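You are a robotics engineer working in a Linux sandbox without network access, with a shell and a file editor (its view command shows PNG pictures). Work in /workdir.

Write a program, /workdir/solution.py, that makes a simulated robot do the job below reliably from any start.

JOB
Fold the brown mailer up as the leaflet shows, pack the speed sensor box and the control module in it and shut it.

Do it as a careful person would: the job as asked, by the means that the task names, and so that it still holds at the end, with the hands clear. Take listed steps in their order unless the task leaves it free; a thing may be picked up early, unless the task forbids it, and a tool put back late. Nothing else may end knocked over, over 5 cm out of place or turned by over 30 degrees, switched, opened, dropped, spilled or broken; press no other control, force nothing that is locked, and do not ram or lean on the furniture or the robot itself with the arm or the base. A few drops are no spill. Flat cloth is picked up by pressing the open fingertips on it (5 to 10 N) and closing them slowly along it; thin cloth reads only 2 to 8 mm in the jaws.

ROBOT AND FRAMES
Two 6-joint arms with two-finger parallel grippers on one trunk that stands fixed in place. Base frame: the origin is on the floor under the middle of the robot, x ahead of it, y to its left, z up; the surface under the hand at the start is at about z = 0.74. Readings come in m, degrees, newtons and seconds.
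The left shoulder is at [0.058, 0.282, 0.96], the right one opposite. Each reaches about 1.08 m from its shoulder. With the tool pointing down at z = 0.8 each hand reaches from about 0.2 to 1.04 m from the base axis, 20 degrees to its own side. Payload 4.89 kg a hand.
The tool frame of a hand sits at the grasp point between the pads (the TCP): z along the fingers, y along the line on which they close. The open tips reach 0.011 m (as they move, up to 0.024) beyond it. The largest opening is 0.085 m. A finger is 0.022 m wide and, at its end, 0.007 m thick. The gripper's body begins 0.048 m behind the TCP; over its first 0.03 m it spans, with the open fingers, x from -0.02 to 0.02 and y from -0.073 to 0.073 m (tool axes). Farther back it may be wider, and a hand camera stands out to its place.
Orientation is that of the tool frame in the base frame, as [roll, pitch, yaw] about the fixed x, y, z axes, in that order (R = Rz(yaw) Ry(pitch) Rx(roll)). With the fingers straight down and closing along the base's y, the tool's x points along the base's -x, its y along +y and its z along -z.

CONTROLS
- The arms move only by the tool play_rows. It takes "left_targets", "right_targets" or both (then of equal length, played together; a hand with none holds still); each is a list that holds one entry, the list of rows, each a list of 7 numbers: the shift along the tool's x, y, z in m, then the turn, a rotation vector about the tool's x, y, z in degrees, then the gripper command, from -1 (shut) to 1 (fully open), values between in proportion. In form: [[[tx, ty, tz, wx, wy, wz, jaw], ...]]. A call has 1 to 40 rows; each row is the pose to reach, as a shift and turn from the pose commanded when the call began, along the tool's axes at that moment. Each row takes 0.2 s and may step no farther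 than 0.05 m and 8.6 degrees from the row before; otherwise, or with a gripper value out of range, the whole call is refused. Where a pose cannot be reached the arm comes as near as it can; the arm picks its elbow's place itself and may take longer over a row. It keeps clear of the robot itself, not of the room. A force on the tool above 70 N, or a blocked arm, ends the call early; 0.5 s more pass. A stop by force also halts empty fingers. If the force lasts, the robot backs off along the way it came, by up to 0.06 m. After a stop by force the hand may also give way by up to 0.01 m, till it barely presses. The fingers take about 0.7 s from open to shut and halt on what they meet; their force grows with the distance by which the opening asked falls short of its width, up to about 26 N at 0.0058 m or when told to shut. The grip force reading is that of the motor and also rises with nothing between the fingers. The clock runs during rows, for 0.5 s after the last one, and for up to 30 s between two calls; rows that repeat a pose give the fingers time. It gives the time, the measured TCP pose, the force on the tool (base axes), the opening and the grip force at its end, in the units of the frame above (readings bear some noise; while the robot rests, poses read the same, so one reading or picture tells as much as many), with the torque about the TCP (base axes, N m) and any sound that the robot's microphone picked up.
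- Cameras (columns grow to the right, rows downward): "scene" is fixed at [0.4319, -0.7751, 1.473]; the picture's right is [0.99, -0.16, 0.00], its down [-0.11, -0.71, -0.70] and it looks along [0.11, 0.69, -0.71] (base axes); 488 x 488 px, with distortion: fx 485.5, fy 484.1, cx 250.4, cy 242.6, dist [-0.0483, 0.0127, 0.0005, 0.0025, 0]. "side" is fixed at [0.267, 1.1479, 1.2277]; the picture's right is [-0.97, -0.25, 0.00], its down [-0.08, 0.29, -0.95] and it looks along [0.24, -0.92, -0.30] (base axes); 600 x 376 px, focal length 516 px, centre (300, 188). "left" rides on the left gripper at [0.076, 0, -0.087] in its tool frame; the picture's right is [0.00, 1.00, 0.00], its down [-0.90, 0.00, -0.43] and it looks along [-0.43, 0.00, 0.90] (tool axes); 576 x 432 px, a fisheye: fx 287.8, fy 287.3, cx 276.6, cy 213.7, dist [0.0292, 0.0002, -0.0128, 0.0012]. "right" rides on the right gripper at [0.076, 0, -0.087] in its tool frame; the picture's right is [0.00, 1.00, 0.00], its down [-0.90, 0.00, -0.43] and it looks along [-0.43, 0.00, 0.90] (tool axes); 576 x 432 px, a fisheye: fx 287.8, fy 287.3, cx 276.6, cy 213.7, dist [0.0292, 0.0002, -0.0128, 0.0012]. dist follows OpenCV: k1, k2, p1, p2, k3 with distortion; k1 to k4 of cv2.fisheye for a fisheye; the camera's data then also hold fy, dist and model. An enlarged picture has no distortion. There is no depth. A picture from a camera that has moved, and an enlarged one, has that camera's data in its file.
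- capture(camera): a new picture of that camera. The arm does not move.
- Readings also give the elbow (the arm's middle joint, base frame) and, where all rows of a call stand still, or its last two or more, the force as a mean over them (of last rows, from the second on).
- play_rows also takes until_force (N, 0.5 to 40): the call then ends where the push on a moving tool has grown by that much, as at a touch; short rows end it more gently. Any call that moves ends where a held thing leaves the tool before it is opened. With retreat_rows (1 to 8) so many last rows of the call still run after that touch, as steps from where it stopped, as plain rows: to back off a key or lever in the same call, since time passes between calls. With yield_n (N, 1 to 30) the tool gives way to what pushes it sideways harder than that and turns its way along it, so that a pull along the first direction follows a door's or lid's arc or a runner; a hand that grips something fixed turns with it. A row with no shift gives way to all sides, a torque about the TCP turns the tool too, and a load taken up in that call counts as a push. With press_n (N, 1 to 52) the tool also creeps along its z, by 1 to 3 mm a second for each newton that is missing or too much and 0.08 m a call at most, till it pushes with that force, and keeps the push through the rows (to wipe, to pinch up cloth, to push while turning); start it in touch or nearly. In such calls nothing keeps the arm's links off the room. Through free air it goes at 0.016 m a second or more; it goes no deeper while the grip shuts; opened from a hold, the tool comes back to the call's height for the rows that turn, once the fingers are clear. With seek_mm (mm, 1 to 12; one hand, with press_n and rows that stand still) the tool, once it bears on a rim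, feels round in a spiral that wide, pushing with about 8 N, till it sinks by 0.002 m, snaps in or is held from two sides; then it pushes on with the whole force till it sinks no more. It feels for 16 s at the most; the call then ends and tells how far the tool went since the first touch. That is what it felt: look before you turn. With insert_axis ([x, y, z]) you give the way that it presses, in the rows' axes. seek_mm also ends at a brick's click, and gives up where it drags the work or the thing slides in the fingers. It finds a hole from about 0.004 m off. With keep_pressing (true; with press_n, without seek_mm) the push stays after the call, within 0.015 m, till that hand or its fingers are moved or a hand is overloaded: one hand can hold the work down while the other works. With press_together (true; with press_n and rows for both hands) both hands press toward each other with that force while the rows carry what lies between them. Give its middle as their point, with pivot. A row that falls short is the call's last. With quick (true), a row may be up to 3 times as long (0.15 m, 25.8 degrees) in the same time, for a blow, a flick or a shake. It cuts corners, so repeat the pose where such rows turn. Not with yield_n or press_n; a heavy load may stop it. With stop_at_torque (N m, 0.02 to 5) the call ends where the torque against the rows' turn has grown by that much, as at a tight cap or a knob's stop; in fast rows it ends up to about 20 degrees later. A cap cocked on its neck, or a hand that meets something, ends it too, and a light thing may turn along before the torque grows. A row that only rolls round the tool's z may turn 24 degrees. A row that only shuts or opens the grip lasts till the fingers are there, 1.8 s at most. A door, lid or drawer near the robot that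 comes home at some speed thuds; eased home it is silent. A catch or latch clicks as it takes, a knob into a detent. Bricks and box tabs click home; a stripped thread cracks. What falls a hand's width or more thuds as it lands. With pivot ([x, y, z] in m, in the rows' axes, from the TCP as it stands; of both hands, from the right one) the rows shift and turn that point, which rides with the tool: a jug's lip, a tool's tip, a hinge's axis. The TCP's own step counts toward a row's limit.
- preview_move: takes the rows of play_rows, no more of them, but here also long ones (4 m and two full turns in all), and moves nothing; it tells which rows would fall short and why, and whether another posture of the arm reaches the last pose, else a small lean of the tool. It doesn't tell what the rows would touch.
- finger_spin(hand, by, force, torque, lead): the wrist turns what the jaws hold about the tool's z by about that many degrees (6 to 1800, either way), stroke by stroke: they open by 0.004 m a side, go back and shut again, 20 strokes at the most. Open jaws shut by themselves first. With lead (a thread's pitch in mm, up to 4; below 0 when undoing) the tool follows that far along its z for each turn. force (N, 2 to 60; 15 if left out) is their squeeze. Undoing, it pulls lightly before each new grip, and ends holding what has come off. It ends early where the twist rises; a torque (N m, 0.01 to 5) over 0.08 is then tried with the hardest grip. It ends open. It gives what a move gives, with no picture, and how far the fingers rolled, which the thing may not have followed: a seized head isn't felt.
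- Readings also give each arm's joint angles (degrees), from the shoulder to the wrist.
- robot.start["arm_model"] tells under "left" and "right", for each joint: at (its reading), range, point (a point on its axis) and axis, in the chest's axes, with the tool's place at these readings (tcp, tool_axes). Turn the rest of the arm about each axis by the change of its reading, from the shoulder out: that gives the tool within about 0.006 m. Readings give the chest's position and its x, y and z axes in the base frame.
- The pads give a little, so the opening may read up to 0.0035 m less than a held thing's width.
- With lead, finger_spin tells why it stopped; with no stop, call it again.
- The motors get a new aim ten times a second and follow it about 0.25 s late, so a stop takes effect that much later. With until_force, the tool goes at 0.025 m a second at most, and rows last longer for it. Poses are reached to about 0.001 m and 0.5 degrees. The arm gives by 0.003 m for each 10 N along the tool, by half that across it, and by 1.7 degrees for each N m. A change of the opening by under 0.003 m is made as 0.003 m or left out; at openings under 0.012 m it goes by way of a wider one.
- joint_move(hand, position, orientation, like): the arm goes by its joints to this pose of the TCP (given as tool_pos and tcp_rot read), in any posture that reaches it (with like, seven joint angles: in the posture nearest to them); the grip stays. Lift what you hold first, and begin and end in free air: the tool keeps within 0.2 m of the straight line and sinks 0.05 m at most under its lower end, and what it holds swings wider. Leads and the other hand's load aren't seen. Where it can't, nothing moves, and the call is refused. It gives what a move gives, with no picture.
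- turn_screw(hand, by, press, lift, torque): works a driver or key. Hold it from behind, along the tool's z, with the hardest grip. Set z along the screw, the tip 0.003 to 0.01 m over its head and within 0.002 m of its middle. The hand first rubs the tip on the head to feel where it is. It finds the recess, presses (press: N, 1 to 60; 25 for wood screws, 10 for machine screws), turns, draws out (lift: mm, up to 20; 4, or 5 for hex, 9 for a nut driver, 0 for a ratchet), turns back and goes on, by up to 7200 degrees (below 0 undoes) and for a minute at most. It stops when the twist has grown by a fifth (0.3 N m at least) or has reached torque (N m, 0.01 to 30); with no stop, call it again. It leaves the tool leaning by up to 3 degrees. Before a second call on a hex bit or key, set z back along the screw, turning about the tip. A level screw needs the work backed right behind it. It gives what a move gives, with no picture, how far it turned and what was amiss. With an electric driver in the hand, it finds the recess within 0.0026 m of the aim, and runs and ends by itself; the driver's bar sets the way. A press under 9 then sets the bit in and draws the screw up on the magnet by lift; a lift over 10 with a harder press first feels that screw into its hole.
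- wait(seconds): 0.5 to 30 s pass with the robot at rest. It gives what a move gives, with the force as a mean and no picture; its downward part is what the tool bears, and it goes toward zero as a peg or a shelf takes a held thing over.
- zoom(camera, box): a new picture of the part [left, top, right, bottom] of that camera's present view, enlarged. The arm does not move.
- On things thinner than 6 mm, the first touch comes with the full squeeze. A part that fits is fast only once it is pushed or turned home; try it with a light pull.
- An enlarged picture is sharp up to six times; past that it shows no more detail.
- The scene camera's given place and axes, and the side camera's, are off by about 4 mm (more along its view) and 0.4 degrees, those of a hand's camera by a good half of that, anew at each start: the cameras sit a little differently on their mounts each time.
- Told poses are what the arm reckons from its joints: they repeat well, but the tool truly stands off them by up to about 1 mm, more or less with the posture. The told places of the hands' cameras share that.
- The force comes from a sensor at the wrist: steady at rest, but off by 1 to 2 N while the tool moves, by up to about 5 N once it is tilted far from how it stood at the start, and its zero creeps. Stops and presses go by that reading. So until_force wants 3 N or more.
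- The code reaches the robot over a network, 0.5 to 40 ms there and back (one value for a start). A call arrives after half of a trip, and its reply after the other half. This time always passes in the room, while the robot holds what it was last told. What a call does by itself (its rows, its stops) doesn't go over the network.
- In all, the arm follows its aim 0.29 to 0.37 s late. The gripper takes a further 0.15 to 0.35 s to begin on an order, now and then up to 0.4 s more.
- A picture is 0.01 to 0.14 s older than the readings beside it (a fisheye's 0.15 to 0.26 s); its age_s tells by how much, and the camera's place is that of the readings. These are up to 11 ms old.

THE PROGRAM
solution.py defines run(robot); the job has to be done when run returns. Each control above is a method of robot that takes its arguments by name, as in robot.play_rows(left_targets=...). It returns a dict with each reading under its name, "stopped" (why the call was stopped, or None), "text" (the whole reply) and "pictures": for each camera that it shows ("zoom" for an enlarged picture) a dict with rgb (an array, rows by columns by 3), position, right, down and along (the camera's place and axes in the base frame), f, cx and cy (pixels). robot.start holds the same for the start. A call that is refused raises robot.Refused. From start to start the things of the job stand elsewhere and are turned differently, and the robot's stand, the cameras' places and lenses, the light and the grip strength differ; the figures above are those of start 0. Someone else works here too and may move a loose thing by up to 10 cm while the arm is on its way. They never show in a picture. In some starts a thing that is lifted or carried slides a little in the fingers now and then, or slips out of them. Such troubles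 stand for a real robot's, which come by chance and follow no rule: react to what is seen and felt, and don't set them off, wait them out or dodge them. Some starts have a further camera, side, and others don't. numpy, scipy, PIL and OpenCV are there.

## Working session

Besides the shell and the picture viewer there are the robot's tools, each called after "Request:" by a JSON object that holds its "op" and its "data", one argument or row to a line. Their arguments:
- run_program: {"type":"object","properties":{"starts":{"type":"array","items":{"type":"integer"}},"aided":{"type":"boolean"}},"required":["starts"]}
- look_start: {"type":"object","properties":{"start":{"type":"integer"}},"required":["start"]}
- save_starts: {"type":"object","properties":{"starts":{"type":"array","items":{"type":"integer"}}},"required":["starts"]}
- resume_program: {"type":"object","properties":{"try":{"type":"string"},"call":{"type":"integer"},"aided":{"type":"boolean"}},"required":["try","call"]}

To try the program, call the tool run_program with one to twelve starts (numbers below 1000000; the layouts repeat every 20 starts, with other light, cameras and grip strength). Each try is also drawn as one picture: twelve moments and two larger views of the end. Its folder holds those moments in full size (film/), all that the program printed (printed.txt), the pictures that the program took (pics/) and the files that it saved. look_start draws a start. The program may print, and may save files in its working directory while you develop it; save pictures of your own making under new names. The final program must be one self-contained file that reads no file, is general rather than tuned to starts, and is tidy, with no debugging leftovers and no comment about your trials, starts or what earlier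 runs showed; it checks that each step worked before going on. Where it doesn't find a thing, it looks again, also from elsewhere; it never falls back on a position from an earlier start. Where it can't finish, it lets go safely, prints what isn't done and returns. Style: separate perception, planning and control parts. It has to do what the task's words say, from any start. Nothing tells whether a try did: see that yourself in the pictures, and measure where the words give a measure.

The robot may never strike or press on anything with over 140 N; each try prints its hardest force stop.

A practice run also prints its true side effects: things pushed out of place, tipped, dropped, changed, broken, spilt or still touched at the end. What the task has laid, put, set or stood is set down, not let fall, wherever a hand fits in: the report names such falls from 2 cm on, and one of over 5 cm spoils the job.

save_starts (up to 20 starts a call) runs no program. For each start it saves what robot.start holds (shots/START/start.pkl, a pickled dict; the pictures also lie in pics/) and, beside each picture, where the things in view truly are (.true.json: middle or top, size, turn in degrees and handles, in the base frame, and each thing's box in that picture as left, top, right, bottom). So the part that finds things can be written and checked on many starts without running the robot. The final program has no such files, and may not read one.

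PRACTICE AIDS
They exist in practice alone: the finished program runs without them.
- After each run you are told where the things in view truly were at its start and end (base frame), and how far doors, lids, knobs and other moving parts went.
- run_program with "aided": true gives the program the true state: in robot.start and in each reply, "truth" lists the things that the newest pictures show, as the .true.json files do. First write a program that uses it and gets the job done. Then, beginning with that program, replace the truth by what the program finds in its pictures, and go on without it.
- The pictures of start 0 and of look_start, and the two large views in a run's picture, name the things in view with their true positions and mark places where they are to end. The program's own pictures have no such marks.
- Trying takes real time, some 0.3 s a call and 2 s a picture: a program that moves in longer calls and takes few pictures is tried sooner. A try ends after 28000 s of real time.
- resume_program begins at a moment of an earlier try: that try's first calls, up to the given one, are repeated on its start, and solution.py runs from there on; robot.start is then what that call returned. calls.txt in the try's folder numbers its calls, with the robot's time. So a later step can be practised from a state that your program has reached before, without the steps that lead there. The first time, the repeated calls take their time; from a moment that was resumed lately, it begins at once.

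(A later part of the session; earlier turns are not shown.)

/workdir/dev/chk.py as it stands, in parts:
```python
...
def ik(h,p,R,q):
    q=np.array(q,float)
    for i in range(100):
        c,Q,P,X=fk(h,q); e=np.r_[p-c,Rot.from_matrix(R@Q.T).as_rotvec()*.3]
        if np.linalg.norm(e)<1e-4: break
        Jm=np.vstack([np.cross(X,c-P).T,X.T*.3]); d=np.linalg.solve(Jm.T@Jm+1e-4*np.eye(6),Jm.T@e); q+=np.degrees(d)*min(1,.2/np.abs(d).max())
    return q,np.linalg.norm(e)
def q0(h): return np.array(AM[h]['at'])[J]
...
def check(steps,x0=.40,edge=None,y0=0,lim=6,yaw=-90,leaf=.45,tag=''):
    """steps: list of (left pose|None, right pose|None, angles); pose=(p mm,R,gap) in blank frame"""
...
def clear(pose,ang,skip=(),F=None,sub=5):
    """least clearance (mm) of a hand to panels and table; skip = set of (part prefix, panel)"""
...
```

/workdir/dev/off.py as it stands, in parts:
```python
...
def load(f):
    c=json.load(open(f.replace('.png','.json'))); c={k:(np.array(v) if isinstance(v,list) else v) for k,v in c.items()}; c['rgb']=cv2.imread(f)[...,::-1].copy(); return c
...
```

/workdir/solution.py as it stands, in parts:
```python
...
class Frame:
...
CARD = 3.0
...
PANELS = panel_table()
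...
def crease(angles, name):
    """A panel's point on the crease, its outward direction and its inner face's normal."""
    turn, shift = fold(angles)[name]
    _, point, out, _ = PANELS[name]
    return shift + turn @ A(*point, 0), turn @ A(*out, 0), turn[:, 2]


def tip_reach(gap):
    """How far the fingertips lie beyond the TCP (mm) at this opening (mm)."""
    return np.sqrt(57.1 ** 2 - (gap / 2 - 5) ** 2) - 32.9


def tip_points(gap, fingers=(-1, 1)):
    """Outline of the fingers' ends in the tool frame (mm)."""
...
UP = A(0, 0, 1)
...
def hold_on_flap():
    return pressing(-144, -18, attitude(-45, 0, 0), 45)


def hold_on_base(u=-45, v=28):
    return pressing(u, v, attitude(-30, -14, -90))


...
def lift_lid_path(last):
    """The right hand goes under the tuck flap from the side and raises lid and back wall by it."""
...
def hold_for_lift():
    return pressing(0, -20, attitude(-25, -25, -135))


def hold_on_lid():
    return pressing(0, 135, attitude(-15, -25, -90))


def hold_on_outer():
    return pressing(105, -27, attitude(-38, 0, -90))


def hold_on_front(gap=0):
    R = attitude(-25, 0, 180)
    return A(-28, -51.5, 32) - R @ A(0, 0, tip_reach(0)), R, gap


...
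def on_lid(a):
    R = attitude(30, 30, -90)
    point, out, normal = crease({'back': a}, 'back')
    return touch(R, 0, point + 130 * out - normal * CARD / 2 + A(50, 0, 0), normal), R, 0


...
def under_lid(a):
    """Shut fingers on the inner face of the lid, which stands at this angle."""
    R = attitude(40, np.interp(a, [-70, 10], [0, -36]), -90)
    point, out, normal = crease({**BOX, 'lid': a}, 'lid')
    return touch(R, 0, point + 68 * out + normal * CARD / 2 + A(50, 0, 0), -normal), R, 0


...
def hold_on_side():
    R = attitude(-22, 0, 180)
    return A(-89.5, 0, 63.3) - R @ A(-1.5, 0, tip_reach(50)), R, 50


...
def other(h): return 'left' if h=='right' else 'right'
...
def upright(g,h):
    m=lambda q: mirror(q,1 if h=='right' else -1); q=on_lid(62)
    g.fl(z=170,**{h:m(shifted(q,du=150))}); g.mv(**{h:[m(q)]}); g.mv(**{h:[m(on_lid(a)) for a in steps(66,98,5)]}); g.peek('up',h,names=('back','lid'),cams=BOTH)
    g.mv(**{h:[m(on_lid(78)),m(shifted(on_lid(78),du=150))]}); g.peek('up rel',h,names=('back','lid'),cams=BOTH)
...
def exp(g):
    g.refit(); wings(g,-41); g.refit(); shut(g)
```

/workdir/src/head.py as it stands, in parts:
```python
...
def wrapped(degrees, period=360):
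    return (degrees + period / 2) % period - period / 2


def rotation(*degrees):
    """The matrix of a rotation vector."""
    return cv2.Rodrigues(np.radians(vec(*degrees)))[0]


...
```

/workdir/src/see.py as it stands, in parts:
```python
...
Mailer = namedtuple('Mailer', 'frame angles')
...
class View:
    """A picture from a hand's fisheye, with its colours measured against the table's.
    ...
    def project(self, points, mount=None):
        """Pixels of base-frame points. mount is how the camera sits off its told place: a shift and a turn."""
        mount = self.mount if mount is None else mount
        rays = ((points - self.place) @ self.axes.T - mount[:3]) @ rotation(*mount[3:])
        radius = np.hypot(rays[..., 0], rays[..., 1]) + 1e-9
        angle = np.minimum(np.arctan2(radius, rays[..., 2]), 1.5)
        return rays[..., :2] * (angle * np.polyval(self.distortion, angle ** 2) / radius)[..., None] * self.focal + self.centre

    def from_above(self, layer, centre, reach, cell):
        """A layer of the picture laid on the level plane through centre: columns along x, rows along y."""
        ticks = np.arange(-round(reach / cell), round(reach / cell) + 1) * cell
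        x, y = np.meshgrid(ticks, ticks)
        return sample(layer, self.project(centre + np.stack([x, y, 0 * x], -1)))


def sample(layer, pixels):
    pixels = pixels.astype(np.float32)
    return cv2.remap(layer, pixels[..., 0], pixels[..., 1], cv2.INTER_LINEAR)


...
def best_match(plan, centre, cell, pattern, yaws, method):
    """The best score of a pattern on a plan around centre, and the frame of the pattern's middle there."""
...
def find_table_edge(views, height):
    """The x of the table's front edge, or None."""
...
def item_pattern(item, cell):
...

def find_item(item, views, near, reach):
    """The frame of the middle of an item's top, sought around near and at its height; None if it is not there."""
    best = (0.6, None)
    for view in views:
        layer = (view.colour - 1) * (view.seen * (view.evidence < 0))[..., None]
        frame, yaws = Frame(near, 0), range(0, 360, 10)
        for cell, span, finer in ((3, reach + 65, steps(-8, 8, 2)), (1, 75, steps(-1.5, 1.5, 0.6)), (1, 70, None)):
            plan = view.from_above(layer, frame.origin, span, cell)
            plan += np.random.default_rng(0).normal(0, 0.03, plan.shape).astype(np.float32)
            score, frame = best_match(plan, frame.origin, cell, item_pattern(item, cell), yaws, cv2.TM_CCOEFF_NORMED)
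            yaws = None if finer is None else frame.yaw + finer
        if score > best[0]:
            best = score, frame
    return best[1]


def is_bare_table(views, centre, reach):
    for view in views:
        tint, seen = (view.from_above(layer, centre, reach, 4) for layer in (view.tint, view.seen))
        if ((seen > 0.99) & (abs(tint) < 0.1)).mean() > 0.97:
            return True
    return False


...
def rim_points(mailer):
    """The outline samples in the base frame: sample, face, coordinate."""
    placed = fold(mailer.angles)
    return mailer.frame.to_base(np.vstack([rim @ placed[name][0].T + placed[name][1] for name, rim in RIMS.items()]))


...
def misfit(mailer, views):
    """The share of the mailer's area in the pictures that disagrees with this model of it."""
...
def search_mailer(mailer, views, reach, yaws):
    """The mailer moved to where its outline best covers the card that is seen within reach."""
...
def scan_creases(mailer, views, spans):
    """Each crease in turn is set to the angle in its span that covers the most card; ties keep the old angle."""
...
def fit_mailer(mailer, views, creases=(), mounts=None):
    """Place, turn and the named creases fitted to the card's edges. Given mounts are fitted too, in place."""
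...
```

View /workdir/v/a.png

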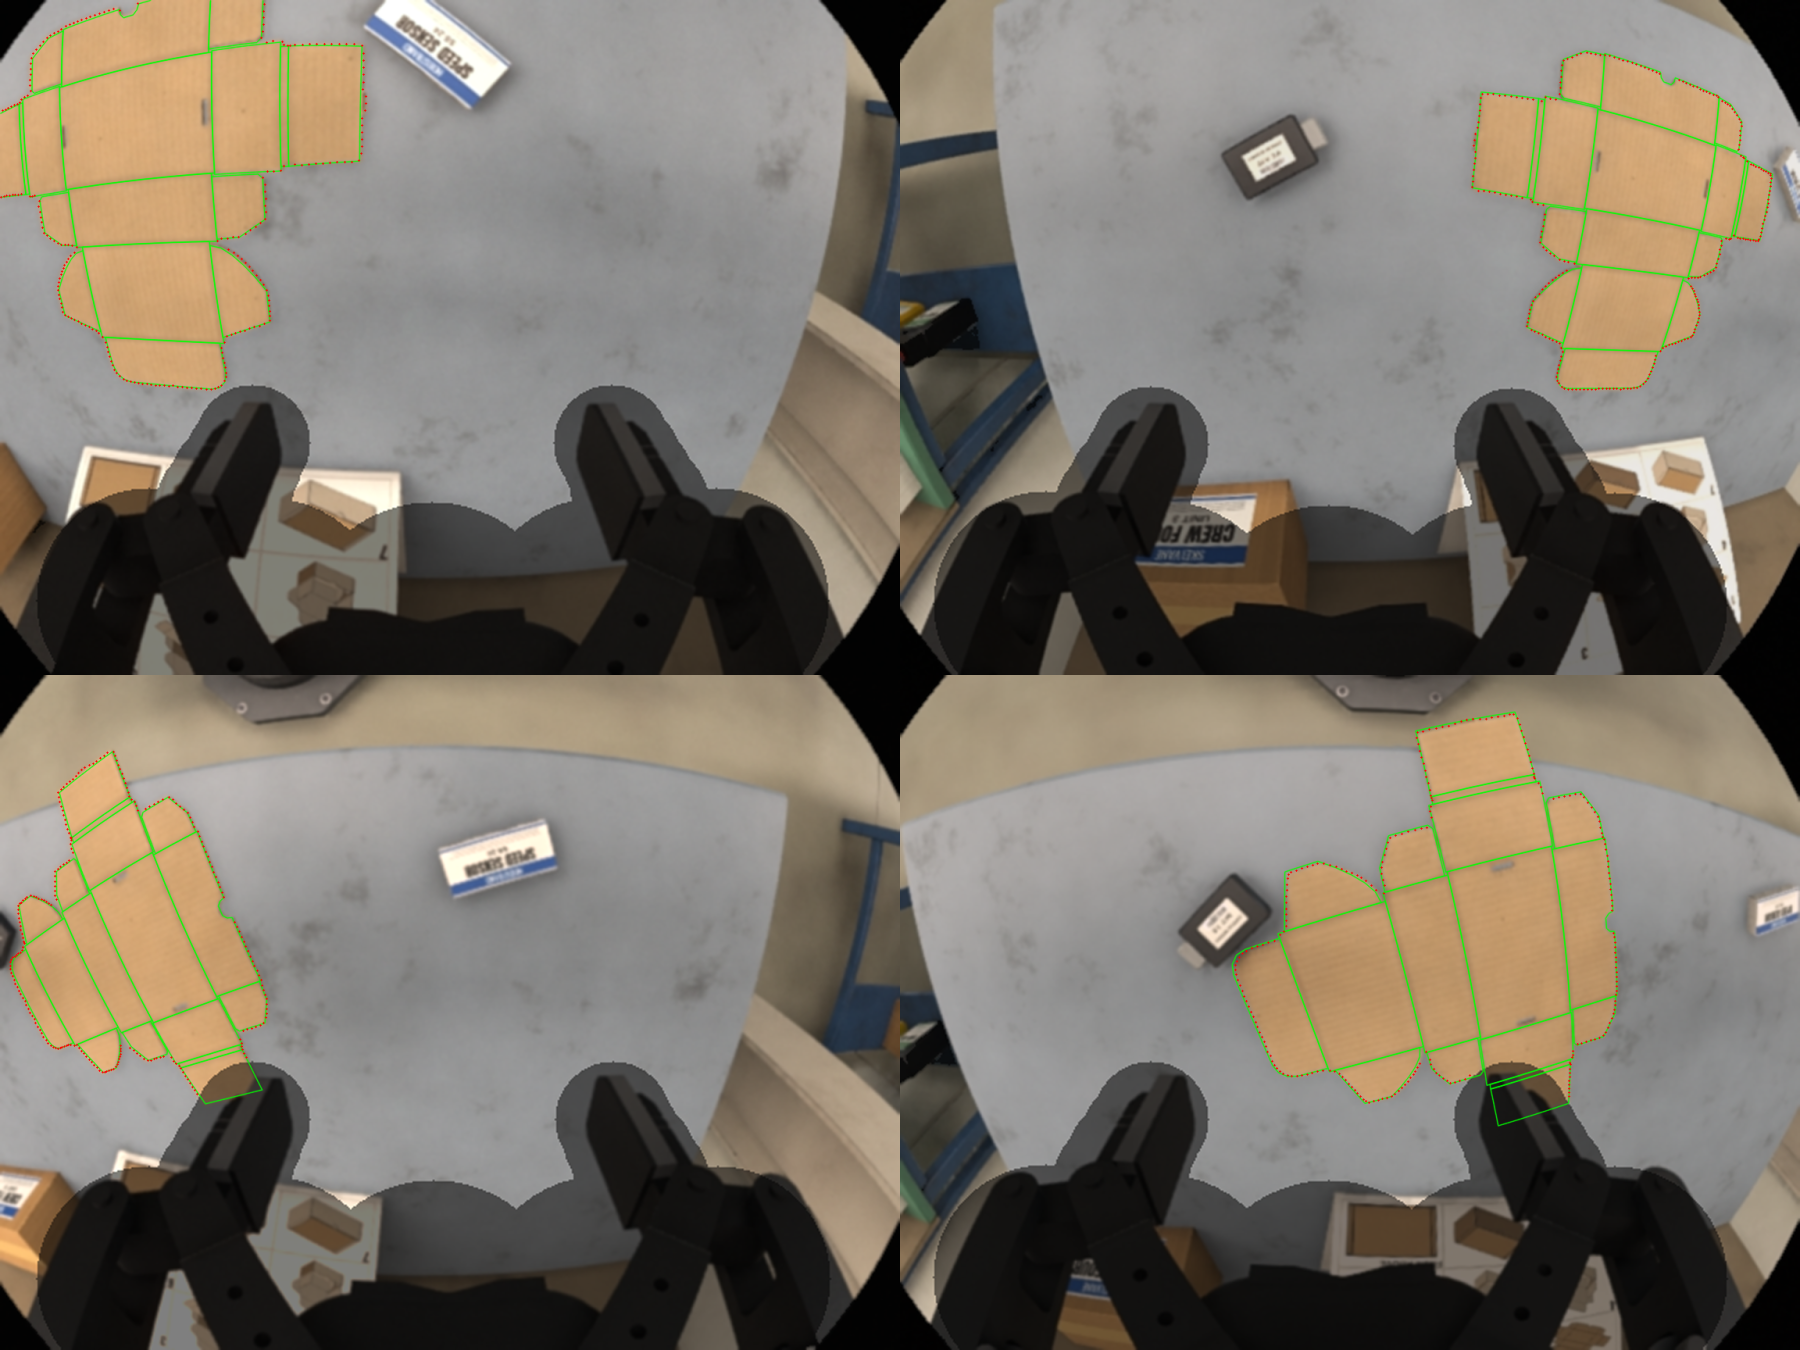

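```bash
cd /workdir/src && cat > plan.py <<'E'


# ======================================================================================
# Planning
# Poses in the mailer's frame are those of the right hand; the left hand works their mirror image.
# ======================================================================================

CAMERA_IN_TOOL = vec(76, 0, -87)
BLANK_MIDDLE = vec(0, 41, 0)
ROBOT_FRONT = 195
TABLE_DEPTH = 380
DRAG_GAIN = 1.1
GRIP_DEPTH = 12


def attitude(lean_u, lean_v, camera):
    """Axes of a hand that points down, its body leaning by these degrees and its camera toward this azimuth."""
    return rotation(-lean_v, lean_u, 0) @ rotation(0, 0, camera) @ np.diag([1., -1, -1])


def shifted(pose, du=0, dv=0, dz=0):
    return pose._replace(at=pose.at + vec(du, dv, dz))


def backed(pose, distance):
    return pose._replace(at=pose.at - pose.axes[:, 2] * distance)


def opened(pose, gap):
    return pose._replace(gap=gap)


def mirrored(pose):
    flip = vec(-1, 1, 1)
    return Pose(pose.at * flip, flip[:, None] * pose.axes * vec(1, -1, 1), pose.gap)


def tips_of(pose, fingers=(-1, 1)):
    return tip_points(pose.gap, fingers) @ pose.axes.T + pose.at


def touching(axes, gap, point, normal, fingers=(-1, 1)):
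    """The pose at which the fingertips press along normal on a face, at point."""
    tips = tip_points(gap, fingers) @ axes.T
    lead = tips @ normal
    weight = np.exp(lead - lead.max())
    middle = weight @ tips / weight.sum()
    return Pose(point - middle - normal * (lead.max() - middle @ normal), axes, gap)


def on_panel(angles, name, radius, u, axes, gap=0, fingers=(-1, 1)):
    """The fingertips on a panel's outer face, this far from its crease."""
    point, out, normal = crease(angles, name)
    return touching(axes, gap, point + radius * out - normal * CARD / 2 + vec(u, 0, 0), normal, fingers)


def raised_to(pose, lowest):
    return shifted(pose, dz=max(0, lowest - tips_of(pose)[:, 2].min()))


def between(keys, counts):
    keys = np.array(keys, float)
    return [keys[0]] + [a + (b - a) * k / n for a, b, n in zip(keys, keys[1:], counts) for k in range(1, n + 1)]


# ---- Looking

def looking(axes, target, distance):
    """The pose whose camera has target in the free part of its picture."""
    return Pose(target - axes @ (distance * vec(-sin(8), 0, cos(8)) + CAMERA_IN_TOOL), axes, WIDE_OPEN)


def watch_pose():
    return looking(attitude(40, 8, -90), vec(0, 45, 30), 420)


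def calibration_poses():
    return [looking(attitude(*angles), vec(20, 45, 0), distance) for angles, distance in (
        ((48, 0, 180), 350), ((36, -8, 90), 380), ((25, 0, 0), 360))]


def survey_pose(hand, x, y, tilt):
    """In the frame of the table: the camera above (x, y), tilted toward the robot."""
    axes = attitude(tilt, 0, 180)
    return Pose(vec(x, -SIDE[hand] * y, 370) - axes @ CAMERA_IN_TOOL, axes, WIDE_OPEN)


# ---- Bringing the blank to the working place

def working_frame(edge, height):
    """The lid points away from the robot and the front wall hangs over the table's edge."""
    return Frame(vec(edge + 85, 0, height), -90)


def blank_route(frame, goal, edge):
    """Frames along which the flat blank is turned and slid to goal, clear of the robot and the table's back."""
    start, end = frame.to_base(BLANK_MIDDLE), goal.to_base(BLANK_MIDDLE)
    turn = wrapped(goal.yaw - frame.yaw)
    rim = rim_points(Mailer(Frame(vec(0, 0, 0), 0), {}))[:, 0] - BLANK_MIDDLE
    route = [Frame(start, frame.yaw)]
    for share in np.linspace(0, 1, int(abs(turn) / 6) + 2):
        turned = Frame(start + (end - start) * share, frame.yaw + turn * share)
        reach = rim @ turned.axes[0]
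        turned.origin[0] = max(min(turned.origin[0], edge + TABLE_DEPTH - reach.max()), ROBOT_FRONT - reach.min())
        route.append(turned)
    return route


def drag_path(hand, route):
    """Open fingertips on the blank's middle. They go a little farther than it is to, since the card creeps."""
    turns = np.unwrap([frame.yaw for frame in route], period=360) - route[0].yaw
    camera = 180 + 45 * SIDE[hand] - DRAG_GAIN * turns[-1] / 2
    places = [route[0].origin + DRAG_GAIN * (frame.origin - route[0].origin) for frame in route]
    return [touching(attitude(0, 0, camera + DRAG_GAIN * turn), WIDE_OPEN, vec(*place[:2], CARD), -UP)
            for place, turn in zip(places, turns)]


def is_in_the_way(place, route):
    return abs(place[1]) < 325 or min(np.linalg.norm((frame.origin - place)[:2]) for frame in route) < 305


def parking_places(place, route, edge):
    side = np.sign(place[1])
    y = side * max(385, max(side * frame.origin[1] for frame in route) + 320)
    return [vec(edge + x, y + side * dy, place[2]) for dy in (0, 60) for x in (140, 220, 90, 290)]


# ---- Holding the mailer

def pressing(u, v, axes, gap=0):
    return touching(axes, gap, vec(u, v, CARD), -UP)


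HOLD_ON_LID = pressing(0, 135, attitude(15, -25, -90))
HOLD_ON_FAR_WALL = pressing(-105, -27, attitude(38, 0, -90))
HOLD_FOR_LIFT = pressing(0, -20, attitude(25, -25, -45))
HOLD_ON_BASE = pressing(45, 28, attitude(30, -14, -90))
HOLD_ON_SIDE_FLAP = pressing(144, -18, attitude(45, 0, 180), 45)


def pinch_on_front():
    axes = attitude(25, 0, 0)
    return Pose(vec(28, -51.5, 32) - axes[:, 2] * tip_reach(0), axes, 36)


def hold_on_side_wall():
    axes = attitude(22, 0, 0)
    return Pose(vec(89.5, 0, 63.3) - axes @ vec(-1.5, 0, tip_reach(50)), axes, 50)


# ---- Raising the flaps that lie flat on the table

FLAPS = {'tuck': ('tuck', 53.7, 0, 180), 'inner': ('right top', 64.7, -27, -90)}


def on_flap_edge(flap, angle, squeeze):
    """Shut, upright fingers whose back bears on a flap's free edge, so that friction lifts it to this angle."""
    name, length, along, camera = FLAPS[flap]
    point, out, normal = crease({name: angle}, name)
    level = crease({}, name)[1]
    corner = point + along * abs(level[[1, 0, 2]]) + (length - squeeze) * out - normal * CARD / 2
    return Pose(corner + 7 * level + UP * tip_reach(0), attitude(0, 0, camera), 0)


def lid_lift_path(last):
    """The fingers go under the tuck flap from the side and raise lid and back wall by it."""
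    shaft = np.vstack([tip_points(0) - UP * depth for depth in range(0, 28, 2)])
    path = []
    for angle in np.r_[steps(0, 10, 2), steps(13, last, 3)]:
        axes = attitude(42, np.interp(angle, [30, 100], [0, 20]), 180)
        point, out, normal = crease({'back': angle, 'lid': min(angle * 0.75, 10), 'tuck': 28}, 'tuck')
        radius, u = np.interp(angle, [0, 2, 10, last], [40, 40, 8, 28]), np.interp(angle, [0, 6], [66, 62])
        at = point + radius * out + vec(u, 0, 0) - axes[:, 2] * tip_reach(0)
        under = shaft @ axes.T + at
        at = at - normal * (((under[under[:, 0] < 72.5] - point) @ normal).max() + CARD / 2)
        path.append((angle, raised_to(Pose(at, axes, 0), 1)))
    return path


# ---- Front and back wall

def on_front(angle):
    """Shut fingers that hold the front wall at this angle: by its edge while it is low, then by its face."""
    axes = attitude(0, -np.interp(angle, [20, 60], [15, 25]), 90)
    point, out, normal = crease({'front': angle}, 'front')
    if axes[:, 2] @ normal >= 0:
        return on_panel({'front': angle}, 'front', np.interp(angle, [70, 110, 125, 175], [49, 54, 54, 44]), 45, axes)
    rim = point + vec(45, 0, 0) - normal * CARD / 2 + np.interp(angle, [20, 45], [57.5, 59.5]) * out
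    return Pose(rim - axes @ vec(11 * np.sign(axes[:, 0] @ normal), 0, tip_reach(0) - 11), axes, 0)


def on_back(angle):
    """Shut fingers behind the back wall: high up on the lid at first, then on the wall itself."""
    axes = attitude(np.interp(angle, [65, 120], [30, 5]), np.interp(angle, [65, 120], [46, 25]), -90)
    return on_panel({'back': angle}, 'back', np.interp(angle, [88, 108, 125, 175], [120, 54, 54, 44]), -35, axes)


def behind_lid(angle):
    return on_panel({'back': angle}, 'back', 130, 50, attitude(30, 30, -90))


def wall_angle_at(name, pose):
    """The angle of a wall that the fingertips bear on at this pose."""
    tips, angles = tips_of(pose), np.arange(100, 185, 0.5)
    lead = [((tips - point) @ normal).max() + CARD / 2 for point, _, normal in (crease({name: a}, name) for a in angles)]
    return angles[np.abs(lead).argmin()]


# ---- Ears and side walls

def ear_path(wall, last):
    """Shut fingers sweep an ear inward, well past the angle at which it is to rest."""
    keys = [-50, -15, 15, 45, 90, 130, 160]
    leans = [(50, 20, -60), (48, 20, -55), (45, 18, -30), (45, 0, -30), (35, -20, -65), (33, -25, -90), (30, -30, -90)]
    name, path = f'right {wall} ear', []
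    for angle in steps(-55, last, 7):
        if wall == 'back':
            axes, height = attitude(*(np.interp(angle, keys, column) for column in np.transpose(leans))), 15
        else:
            axes, height = attitude(6, np.interp(angle, [100, 150], [-14, -6]), -90), 32
        pose = on_panel({wall: 90, name: angle}, name, 33, 0, axes)
        path.append((angle, shifted(pose, dz=height - tips_of(pose)[:, 2].min())))
    return path


def side_path():
    """The inner finger raises the side and rolls the inner wall down over the ears; the outer one backs the wall."""
    keys = [  # outer wall, wall top, inner wall, radius of the touch, lean along u and v, opening, outer finger's slack
        (0, 0, 15, 44, 40, 0, 0, 0), (2, 6, 34, 44, 40, 0, 0, 0), (20, 8, 44, 42, 40, 0, 0, 0),
        (55, 8, 44, 42, 32, -5, 0, 0), (90, 9, 46, 42, 22, -9, 44, 0), (90, 12, 70, 36, 20, -12, 50, 6),
        (90, 12, 100, 34, 20, -14, 44, 1), (90, 12, 135, 32, 10, -15, 30, 0), (90, 28, 133, 32, 0, -18, 18, 0)]
    path = []
    for outer, top, inner, radius, lean_u, lean_v, gap, slack in between(keys, (2, 4, 6, 6, 4, 5, 5, 4)):
        angles = {'right outer': outer, 'right top': top, 'right inner': inner}
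        axes = attitude(lean_u, lean_v, -90)
        point, out, normal = crease(angles, 'right inner')
        finger = 1 if axes[0, 1] < 0 else -1
        if axes[:, 2] @ normal < 0 and outer < 45:
            pose = Pose(point - normal * CARD / 2 + 60 * out - axes @ vec(0, finger * 12.5, tip_reach(0) - 16), axes, gap)
        else:
            for _ in range(6):
                pose = on_panel(angles, 'right inner', radius, 0, axes, gap, (finger,))
                if inner >= 70:
                    gap += 89.5 + slack - tips_of(pose, (-finger,))[:, 0].min()
        path.append(raised_to(pose, 2))
    return path


def on_ridge(lean, gap, height):
    """The fingers straddle the double wall; the edge of the leaning palm is over its ridge at this height."""
    axes = attitude(0, -lean, -90)
    return Pose(vec(84.6, -22, height) - axes @ vec(15, 0, -48), axes, gap)


# ---- The lid

def before_lid(angle):
    """Shut fingers on the inner face of the lid."""
    point, out, normal = crease({**TRAY, 'lid': angle}, 'lid')
    axes = attitude(40, np.interp(angle, [-70, 10], [0, -36]), -90)
    return touching(axes, 0, point + 68 * out + normal * CARD / 2 + vec(50, 0, 0), -normal)


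def across_lid(lid, gap, offset=0):
    """The fingers point in from the side, within the lid's plane, and close across it."""
    point, out, normal = crease({**TRAY, 'lid': lid}, 'lid')
    along = -cos(38) * vec(1, 0, 0) - sin(38) * out
    at = point + 60 * out + vec(54, 0, 0) + normal * offset - along * tip_reach(0)
    return Pose(at, np.column_stack([np.cross(normal, along), normal, along]), gap)


def wing_path(lid):
    """The front finger sweeps a wing round; the other one comes to lie behind the lid."""
    axes = across_lid(lid, 0).axes
    hinge, rise, inward = crease({**TRAY, 'lid': lid}, 'lid')
    path = []
    for angle in steps(-20, 150, 8):
        point, out, normal = crease({**TRAY, 'lid': lid, 'right wing': angle}, 'right wing')
        contact = point + 60 * rise + np.interp(angle, [60, 150], [36, 30]) * out - normal * CARD / 2
        gap = 44
        for _ in range(5):
            pose = touching(axes, gap, contact, normal, (1,))
            if angle > 95:
                gap += (pose.at - hinge) @ inward - gap / 2 + CARD / 2 + np.interp(angle, [95, 130], [5, 0])
        path.append((angle, pose))
    return path


def on_tuck(lid, angle):
    axes = attitude(30, np.interp(lid + angle, [0, 90], [30, 0]), -90)
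    return on_panel({**TRAY, 'lid': lid, 'tuck': angle}, 'tuck', 38, 30, axes)


def shut_path(first):
    """The back finger brings the lid down; the front one presses the tuck flap in until it is behind the front wall."""
    keys = [  # lid, tuck flap, the back finger's distance from the flap, lean, opening
        (first, 60, 8, 28, 80), (0, 60, 14, 25, 80), (30, 60, 20, 22, 80), (40, 62, 22, 14, 56), (46, 88, 27, -8, 0),
        (53, 114, 31, -24, 0), (67, 107, 29, -22, 34), (73, 102, 26, -15, 45), (92, 90, 18, -5, 50)]
    path = []
    for lid, tuck, back, lean, gap in between(keys, (7, 5, 3, 4, 4, 4, 2, 5)):
        angles, axes = {**TRAY, 'lid': lid, 'tuck': tuck}, attitude(15, lean, 0)
        behind = 1 if axes[1, 1] > 0 else -1
        corner, _, inward = crease(angles, 'tuck')
        for _ in range(12):
            pose = on_panel(angles, 'lid', 100 - back, 20, axes, gap, (behind,))
            if 40 < lid <= 67:
                gap = np.clip(gap + ((tips_of(pose, (-behind,)) - corner) @ inward).max() + CARD / 2, 0, 76)
        path.append(pose)
    return path


# ---- The items

def over_item(top, camera, width):
    """Upright fingers across an item whose top has its middle at top."""
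    return Pose(top + UP * (tip_reach(width) - GRIP_DEPTH), attitude(0, 0, camera), width)
E
cat > ctrl.py <<'E'


# ======================================================================================
# Control
# ======================================================================================

LOWEST_AZIMUTH = {'left': -45, 'right': 45}


class Trouble(Exception):
    """A step did not go as planned."""


def angle_between(axes, other):
    return np.degrees(Rotation.from_matrix(axes.T @ other).magnitude())


def rows_through(pose, path, step, turn):
    """Poses from pose along path, no more than step and turn apart."""
    rows = []
    for goal in path:
        twist = Rotation.from_matrix(pose.axes.T @ goal.axes).as_rotvec(degrees=True)
        count = int(max(np.linalg.norm(goal.at - pose.at) / step, np.linalg.norm(twist) / turn) - 1e-6) + 1
        rows += [Pose(pose.at + (goal.at - pose.at) * share, pose.axes @ rotation(*twist * share),
                      pose.gap + (goal.gap - pose.gap) * share) for share in np.arange(1, count + 1) / count]
        pose = goal
    return rows


def leans_of(axes, hand):
    """The inverse of attitude(), with the azimuth in the range that this hand's wrist covers."""
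    up = -axes[:, 2]
    level = np.hypot(up[0], up[1])
    lean = up[:2] / max(level, 1e-9) * np.degrees(np.arctan2(level, up[2]))
    x = rotation(lean[1], -lean[0], 0) @ axes[:, 0]
    return vec(*lean, (np.degrees(np.arctan2(x[1], x[0])) - LOWEST_AZIMUTH[hand]) % 360 + LOWEST_AZIMUTH[hand])


class Arms:
    """Both arms, in the base frame. It keeps track of the poses that the robot was last told."""

    def __init__(self, robot):
        self.robot, self.reading = robot, robot.start
        self.aims = {hand: self.sensed(hand) for hand in HANDS}
        self.mounts = {hand: np.zeros(6) for hand in HANDS}
        self.clicks = 0

    def sensed(self, hand):
        axes = Rotation.from_euler('xyz', self.reading[f'{hand}_tcp_rot'], degrees=True).as_matrix()
        return Pose(1000 * vec(*self.reading[f'{hand}_tool_pos']), axes, 1000 * self.reading[f'{hand}_gripper_width'])

    def force(self, hand):
        return vec(*self.reading[f'{hand}_wrist_force'])

    def rebase(self, hand):
        self.aims[hand] = opened(self.sensed(hand), self.aims[hand].gap)

    def view(self, hand):
        picture = self.robot.capture(camera=hand)['pictures'][hand]
        return View(hand, picture, {name: self.sensed(name) for name in HANDS}, self.mounts[hand])

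    def move(self, paths, step=30, turn=8, carrying=False, **options):
        """Plays each hand's path. True if a touch, asked for by until_force, ended it."""
        rows = {hand: rows_through(self.aims[hand], path, step, turn) for hand, path in paths.items()}
        count = max(map(len, rows.values()))
        rows = {hand: own + own[-1:] * (count - len(own)) for hand, own in rows.items()}
        for first in range(0, count, 40):
            batch = {hand: own[first:first + 40] for hand, own in rows.items()}
            stopped = self.play(batch, options)
            if stopped and 'held thing' in stopped and not carrying:
                rest = {hand: own[first + self.nearest(hand, batch[hand]):] for hand, own in rows.items()}
                return self.move(rest, step, turn, **options)
            if stopped and 'until_force' in options and 'held thing' not in stopped:
                return True
            if stopped:
                raise Trouble(f'the move was stopped: {stopped}')
        return False

    def nearest(self, hand, poses):
        return int(np.argmin([np.linalg.norm(pose.at - self.aims[hand].at) for pose in poses]))

    def play(self, batch, options):
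        targets = {}
        for hand, poses in batch.items():
            at, axes, _ = self.aims[hand]
            targets[f'{hand}_targets'] = [[
                np.r_[axes.T @ (pose.at - at) / 1000, Rotation.from_matrix(axes.T @ pose.axes).as_rotvec(degrees=True),
                      np.clip(2 * pose.gap / WIDE_OPEN - 1, -1, 1)].tolist() for pose in poses]]
        try:
            self.reading = self.robot.play_rows(**targets, **options)
        except self.robot.Refused as refusal:
            raise Trouble(f'the move was refused: {refusal}') from None
        self.clicks += 'click' in self.reading['text']
        stopped = self.reading['stopped']
        for hand, poses in batch.items():
            self.aims[hand] = poses[-1]
            unexplained = np.linalg.norm(self.sensed(hand).at - poses[-1].at) - np.linalg.norm(self.force(hand)) / 1.8
            if stopped or unexplained > 3:
                self.rebase(hand)
            if not stopped and unexplained > 12:
                stopped = f'the {hand} hand fell short'
        return stopped

    def fly(self, goals, height):
        """Up to height, across while the hand turns, and down to the goal."""
        paths = {}
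        for hand, goal in goals.items():
            start = self.aims[hand]
            level = max(height, start.at[2], goal.at[2])
            first, last = (np.r_[pose.at[:2], level, leans_of(pose.axes, hand)] for pose in (start, goal))
            count = int(max(np.linalg.norm((last - first)[:3]) / 40, np.linalg.norm((last - first)[3:]) / 7.5)) + 1
            across = [Pose(row[:3], attitude(*row[3:]), goal.gap) for row in np.linspace(first, last, count + 1)[1:]]
            paths[hand] = [start._replace(at=first[:3]), *across, goal, goal]
        self.move(paths, step=45, turn=8.4)
        for hand, goal in goals.items():
            sensed = self.sensed(hand)
            if np.linalg.norm(sensed.at - goal.at) > 1.5 or angle_between(sensed.axes, goal.axes) > 0.8:
                self.rebase(hand)


class Hand:
    """One hand, told in a frame on the table. A mirrored hand plays the mirror image of what it is told."""

    def __init__(self, arms, name, frame, mirror):
        self.arms, self.name, self.frame, self.mirror = arms, name, frame, mirror

    def to_base(self, pose):
        at, axes, gap = mirrored(pose) if self.mirror else pose
        return Pose(self.frame.to_base(at), self.frame.axes @ axes, gap)

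    def from_base(self, pose):
        pose = Pose(self.frame.from_base(pose.at), self.frame.axes.T @ pose.axes, pose.gap)
        return mirrored(pose) if self.mirror else pose

    @property
    def aim(self):
        return self.from_base(self.arms.aims[self.name])

    @property
    def actual(self):
        return self.from_base(self.arms.sensed(self.name))

    @property
    def force(self):
        return self.frame.axes.T @ self.arms.force(self.name) * vec(-1 if self.mirror else 1, 1, 1)

    def move(self, *path, **options):
        return self.arms.move({self.name: [self.to_base(pose) for pose in path]}, **options)

    def fly(self, goal, height=0):
        self.arms.fly({self.name: self.to_base(goal)}, self.frame.origin[2] + height)

    def close(self, gap=0):
        self.move(opened(self.aim, gap), opened(self.aim, gap))
        return self.actual.gap

    def release(self, gap):
        self.move(opened(self.aim, gap), opened(self.aim, gap))
        self.arms.rebase(self.name)

    def press(self, pose, force):
        """From above pose, comes down on it and bears on it with force. Gives the depth of the aim."""
        self.move(shifted(pose, dz=8), step=15)
        unloaded, depth = self.force[2], min(force / 4, 6)
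        for _ in range(4):
            self.move(shifted(pose, dz=-depth), step=3)
            felt = self.force[2] - unloaded
            if felt > 0.9 * force:
                return depth
            depth += min((force - felt) / max(felt / depth, 3), 6)
        raise Trouble('the fingertips found nothing firm to hold')

    def lift_off(self):
        self.move(shifted(self.aim, dz=16), step=4)
        self.move(shifted(self.aim, dz=70))
E
cat > job.py <<'E'


# ======================================================================================
# The job
# ======================================================================================

ANY_ANGLE = {name: (-70, 170) for name in PANELS if name != 'base'}
SURVEYS = (((500, 220, 28), (500, 220, 0)), ((560, 400, 20), (600, 140, -10)))
SHOULDER = 0.6, 14


class Unfinished(Exception):
    """A step failed for good."""


def expect(condition, complaint):
    if not condition:
        raise Trouble(complaint)


def over_fold_for(rest):
    """How far a crease has to be bent to spring back to rest."""
    return rest / 0.6 + 14


class Job:
    def __init__(self, robot):
        self.arms = Arms(robot)
        self.height = TABLE_HEIGHT
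        self.edge = self.station = self.mailer = None
        self.places, self.views, self.unsettled, self.bent = {}, [], {}, {}
        self.packed = []

    def steps(self):
        """(what, how, arguments) in the leaflet's order."""
        return [
            ('find the mailer and the things to pack', self.survey),
            ('lay the blank straight at the table\'s edge', self.place_blank),
            ('measure the cameras against the blank', self.calibrate),
            ('raise the tuck flap off the table', self.pry, 'tuck', 'right'),
            *((f'raise the {side} inner wall off the table', self.pry, 'inner', side) for side in ('right', 'left')),
            ('raise the lid off the table', self.lift_lid),
            ('fold the front wall up', self.fold_front),
            ('fold the back wall up', self.fold_back),
            *((f'fold the {side} ears in', self.fold_ears, side) for side in ('right', 'left')),
            ('stand the back wall upright', self.stand_back_wall),
            *((f'roll the {side} side wall and lock its tab', self.lock_side, side) for side in HANDS),
            ('bend the lid back', self.bend_lid_back),
            *((f'pack the {item.name}', self.pack, item) for item in ITEMS),
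            ('fold the wings and the tuck flap', self.fold_lid_flaps),
            ('shut the lid', self.shut),
        ]

    # ---- Hands and eyes

    def hand(self, name):
        """A hand in the mailer's frame."""
        return Hand(self.arms, name, self.mailer.frame, name == 'left')

    def free_hand(self, name):
        """A hand in the table's frame."""
        return Hand(self.arms, name, Frame(UP * self.height, 0), False)

    def views_from(self, pose, hands=HANDS):
        """Pictures from a pose at the working place and from its mirror image."""
        goals = {name: Hand(self.arms, name, self.station, name == 'left').to_base(pose) for name in hands}
        self.arms.fly(goals, self.height + 280)
        return [self.arms.view(name) for name in hands]

    def look(self, expected=None):
        """Both hands stand back and the model is fitted afresh, with the creases that were worked on."""
        self.views = self.views_from(watch_pose())
        guess = Mailer(self.mailer.frame, {**self.mailer.angles, **(expected or {})})
        mailer = self.fitted(guess)
        if misfit(mailer, self.views) > 0.03:
            found = self.fitted(search_mailer(guess, self.views, 160, np.arange(-45, 46, 3)))
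            mailer = min(mailer, found, key=lambda option: misfit(option, self.views))
        expect(misfit(mailer, self.views) < 0.1, 'the mailer does not look as it should')
        self.mailer, self.unsettled = mailer, {}
        return mailer.angles

    def fitted(self, mailer):
        creases = list(self.unsettled)
        mailer = fit_mailer(mailer, self.views, creases)
        if creases:
            mailer = fit_mailer(scan_creases(mailer, self.views, self.unsettled), self.views, creases)
        return mailer

    def confirm(self, hand):
        """Before hand touches the mailer, the other hand checks that it still lies where it did."""
        expect(misfit(self.mailer, [self.arms.view(OTHER[hand.name])]) < 0.05, 'the mailer has been moved')

    def hold(self, name, pose, force):
        hand = self.hand(name)
        hand.fly(shifted(pose, dz=50))
        self.confirm(hand)
        hand.press(pose, force)
        return hand

    def pinch_front(self, name):
        hand, pose = self.hand(name), pinch_on_front()
        hand.fly(backed(pose, 70))
        self.confirm(hand)
        hand.move(pose, step=12)
        expect(1 < hand.close() < 6, 'the front wall is not between the fingers')
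        return hand

    @staticmethod
    def let_go(hand):
        hand.release(36)
        hand.move(backed(hand.aim, 80), step=20)

    def retreat(self):
        """Each hand that is near the table opens a little and draws back along its fingers."""
        for name in HANDS:
            hand = self.free_hand(name)
            if hand.actual.at[2] < 220:
                hand.release(min(WIDE_OPEN, hand.actual.gap + 12))
                hand.move(backed(hand.aim, 20), step=5)
                hand.move(backed(hand.aim, 80), step=20)

    # ---- Finding things and making room

    def survey(self):
        views = []
        for poses in SURVEYS:
            for pose in poses:
                self.arms.fly({name: self.free_hand(name).to_base(survey_pose(name, *pose)) for name in HANDS}, 0)
                views += [self.arms.view(name) for name in HANDS]
            self.edge = self.edge or find_table_edge(views, self.height)
            if self.edge is None:
                continue
            self.station = working_frame(self.edge, self.height)
            middle = vec(self.edge + 180, 0, self.height)
            for item in ITEMS:
                if item not in self.packed:
                    self.places[item] = find_item_on_table(item, views, self.edge, self.height)
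            if self.mailer is None:
                blank = fit_mailer(search_mailer(Mailer(Frame(middle, 0), {}), views, 260, np.arange(0, 360, 4)), views)
                self.mailer = blank if misfit(blank, views) < 0.1 else None
            if self.mailer and all(self.places.values()):
                self.views = views
                return
        raise Trouble('not everything is in sight')

    def is_placed(self):
        frame = self.mailer.frame
        u, v, _ = self.station.from_base(frame.origin)
        return abs(u) < 25 and abs(v) < 5 and abs(wrapped(frame.yaw - self.station.yaw)) < 2

    def place_blank(self):
        for _ in range(8):
            route = blank_route(self.mailer.frame, self.station, self.edge)
            in_the_way = [item for item in ITEMS if is_in_the_way(self.places[item].origin, route)]
            if in_the_way:
                self.park(in_the_way[0], route)
            elif self.is_placed():
                return
            else:
                self.drag(route)
        raise Trouble('the blank does not come to its place')

    def drag(self, route):
        hand = self.free_hand('left' if route[0].origin[1] > 0 else 'right')
        path = drag_path(hand.name, route)
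        self.views_from(watch_pose(), [OTHER[hand.name]])
        hand.fly(shifted(path[0], dz=50))
        self.confirm(hand)
        depth = hand.press(path[0], 10)
        hand.move(*(shifted(pose, dz=-depth) for pose in path), step=12, turn=6)
        hand.lift_off()
        self.mailer = Mailer(self.station, self.mailer.angles)
        self.look()

    def calibrate(self):
        views = [view for pose in (*calibration_poses(), watch_pose()) for view in self.views_from(pose)]
        self.mailer = fit_mailer(self.mailer, views, mounts=self.arms.mounts)
        expect(misfit(self.mailer, views) < 0.02, 'the pictures of the blank disagree')

    # ---- The items

    def pick(self, item):
        """Takes an item from the table, after a close look, and lifts it just clear."""
        for _ in range(4):
            if self.places[item] is None:
                self.survey()
            place = self.places[item]
            hand = self.free_hand('left' if place.origin[1] > 0 else 'right')
            outward = -90 * SIDE[hand.name]
            grip = over_item(place.origin - UP * self.height, outward + wrapped(place.yaw - outward, 180), item.width)
            if np.linalg.norm((hand.aim.at - grip.at)[:2]) < 15 and hand.aim.at[2] < 160:
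                break
            hand.fly(opened(shifted(grip, dz=110), WIDE_OPEN))
            self.places[item] = find_item(item, [self.arms.view(hand.name)], place.origin, 120)
        else:
            raise Trouble(f'the {item.name} does not keep its place')
        grip = opened(grip, item.width + 26)
        hand.move(shifted(grip, dz=35))
        expect(not hand.move(grip, step=5, until_force=8), f'the fingers met something beside the {item.name}')
        expect(abs(hand.close(item.width - 5) - item.width) < 3.5, f'the {item.name} is not in the fingers')
        hand.move(shifted(hand.aim, dz=12), step=6, carrying=True)
        return hand

    def park(self, item, route):
        spots = [spot for spot in parking_places(self.places[item].origin, route, self.edge)
                 if is_bare_table(self.views, vec(*spot[:2], self.height), 55)]
        spot = (spots or parking_places(self.places[item].origin, route, self.edge))[0]
        hand = self.pick(item)
        hand.move(hand.aim._replace(at=vec(*spot[:2], hand.aim.at[2])), step=20, carrying=True)
        hand.move(shifted(hand.aim, dz=-12), step=4, until_force=5)
        hand.release(item.width + 26)
        hand.move(opened(shifted(hand.aim, dz=110), WIDE_OPEN))
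        self.places[item] = find_item(item, [self.arms.view(hand.name)], spot, 120)
        expect(self.places[item], f'the {item.name} is not where it was set down')
        hand.move(shifted(hand.aim, dz=150))

    def pack(self, item):
        rest = CARD + sum(other.height for other in self.packed) + item.height
        hand = self.hand(self.pick(item).name)
        inside = opened(over_item(vec(0, -5, max(rest + 2, 21 + GRIP_DEPTH)), 0, item.width), item.width - 5)
        above = shifted(inside, dz=90 - inside.at[2] + tip_reach(item.width) - GRIP_DEPTH)
        beside = shifted(above, du=190)
        hand.move(shifted(beside, dz=hand.aim.at[2] - beside.at[2]), step=25, carrying=True)
        self.confirm(hand)
        hand.move(beside, above, step=25, carrying=True)
        expect(not hand.move(inside, step=5, until_force=10, carrying=True), f'the {item.name} does not go in')
        hand.release(item.width + 5)
        hand.move(shifted(hand.aim, dz=90), step=20)
        hand.move(opened(shifted(hand.aim, dz=40), WIDE_OPEN))
        found = find_item(item, [self.arms.view(hand.name)], self.mailer.frame.to_base(vec(0, 0, rest)), 35)
        expect(found, f'the {item.name} is not seen in the mailer')
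        self.packed.append(item)
        self.look()

    # ---- Folding

    def pry(self, flap, side):
        name = flap if flap == 'tuck' else f'{side} inner'
        holder = self.hold(OTHER[side], HOLD_ON_LID if flap == 'tuck' else HOLD_ON_FAR_WALL, 28)
        hand, out = self.hand(side), crease({}, FLAPS[flap][0])[1]
        beside = on_flap_edge(flap, 0, -8)
        hand.fly(shifted(beside, dz=30))
        hand.move(shifted(beside, dz=5), step=12)
        hand.move(shifted(beside, dz=-3), step=2)
        table = hand.actual.at[2] - beside.at[2]
        hand.move(*(shifted(on_flap_edge(flap, 0, squeeze), dz=table - 2.5) for squeeze in (-8, 4)), step=2)
        rim = out * ((hand.actual.at - on_flap_edge(flap, 0, 0).at) @ out)
        self.unsettled = {name: (0, 60)}
        hand.move(*(shifted(on_flap_edge(flap, angle, 5), *rim[:2], table - 2.5 * max(0, 1 - angle / 5))
                    for angle in steps(0, 60 if flap == 'tuck' else 65, 5)))
        hand.move(*(shifted(hand.aim, *(out + 0.3 * UP) * distance) for distance in (5, 10, 20, 30)))
        holder.lift_off()
        expect(self.look({name: 25})[name] > 14, 'the flap stayed down')

    def lift_lid(self):
        holder, hand = self.hold('left', HOLD_FOR_LIFT, 34), self.hand('right')
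        path = lid_lift_path(108)
        first = path[0][1]
        hand.fly(shifted(first, du=25, dz=25))
        hand.move(shifted(first, du=22, dz=3), shifted(first, du=18), step=5)
        self.unsettled = {'back': (0, 90), 'lid': (-10, 50), 'tuck': (10, 70)}
        hand.move(*(pose for _, pose in path), step=15)
        hand.move(*(pose for angle, pose in path[::-1] if angle >= 45))
        hand.move(shifted(hand.aim, 90, 20, 10))
        holder.lift_off()
        expect(self.look({'back': 50, 'lid': 3, 'tuck': 31})['back'] > 35, 'the lid stayed down')

    def over_fold(self, hand, name, pose_at):
        """From 150 degrees on, pushes until the wall, felt by the fingertips, is bent far enough to rest upright."""
        goal = 160 if name not in self.bent else self.bent[name] + (88 - self.mailer.angles[name]) / 0.6
        told = 150
        for _ in range(4):
            self.bent[name] = wall_angle_at(name, opened(hand.actual, 0))
            if self.bent[name] > goal - 1.5 or told >= 185:
                break
            further = min(told + min(15, 1.1 * (goal - self.bent[name])), 185)
            hand.move(*map(pose_at, steps(told, further, 3)[1:]))
            told = further
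        hand.move(*map(pose_at, steps(told, 108, 5)))

    def fold_front(self):
        holder, hand = self.hold('left', HOLD_ON_BASE, 48), self.hand('right')
        first = max(0, self.mailer.angles.get('front', 0) - 15)
        hand.fly(shifted(on_front(first), dv=-12, dz=30))
        hand.move(shifted(on_front(first), dv=-10), on_front(first), step=5)
        self.unsettled = {'front': (0, 120), 'left front ear': (-60, 10), 'right front ear': (-60, 10)}
        hand.move(*map(on_front, steps(first, 150, 4)))
        self.over_fold(hand, 'front', on_front)
        hand.move(*map(on_front, steps(108, 75, 5)))
        hand.move(shifted(hand.aim, dv=-10, dz=60))
        holder.lift_off()
        angle = self.look({'front': 86, 'left front ear': -32, 'right front ear': -32})['front']
        expect(angle > 79, f'the front wall rests at {angle:.0f} degrees')

    def fold_back(self):
        holder, hand = self.hold('left', HOLD_ON_SIDE_FLAP, 44), self.hand('right')
        first = min(self.mailer.angles['back'] - 8, 75)
        hand.fly(shifted(on_back(first), 220, 30, 20))
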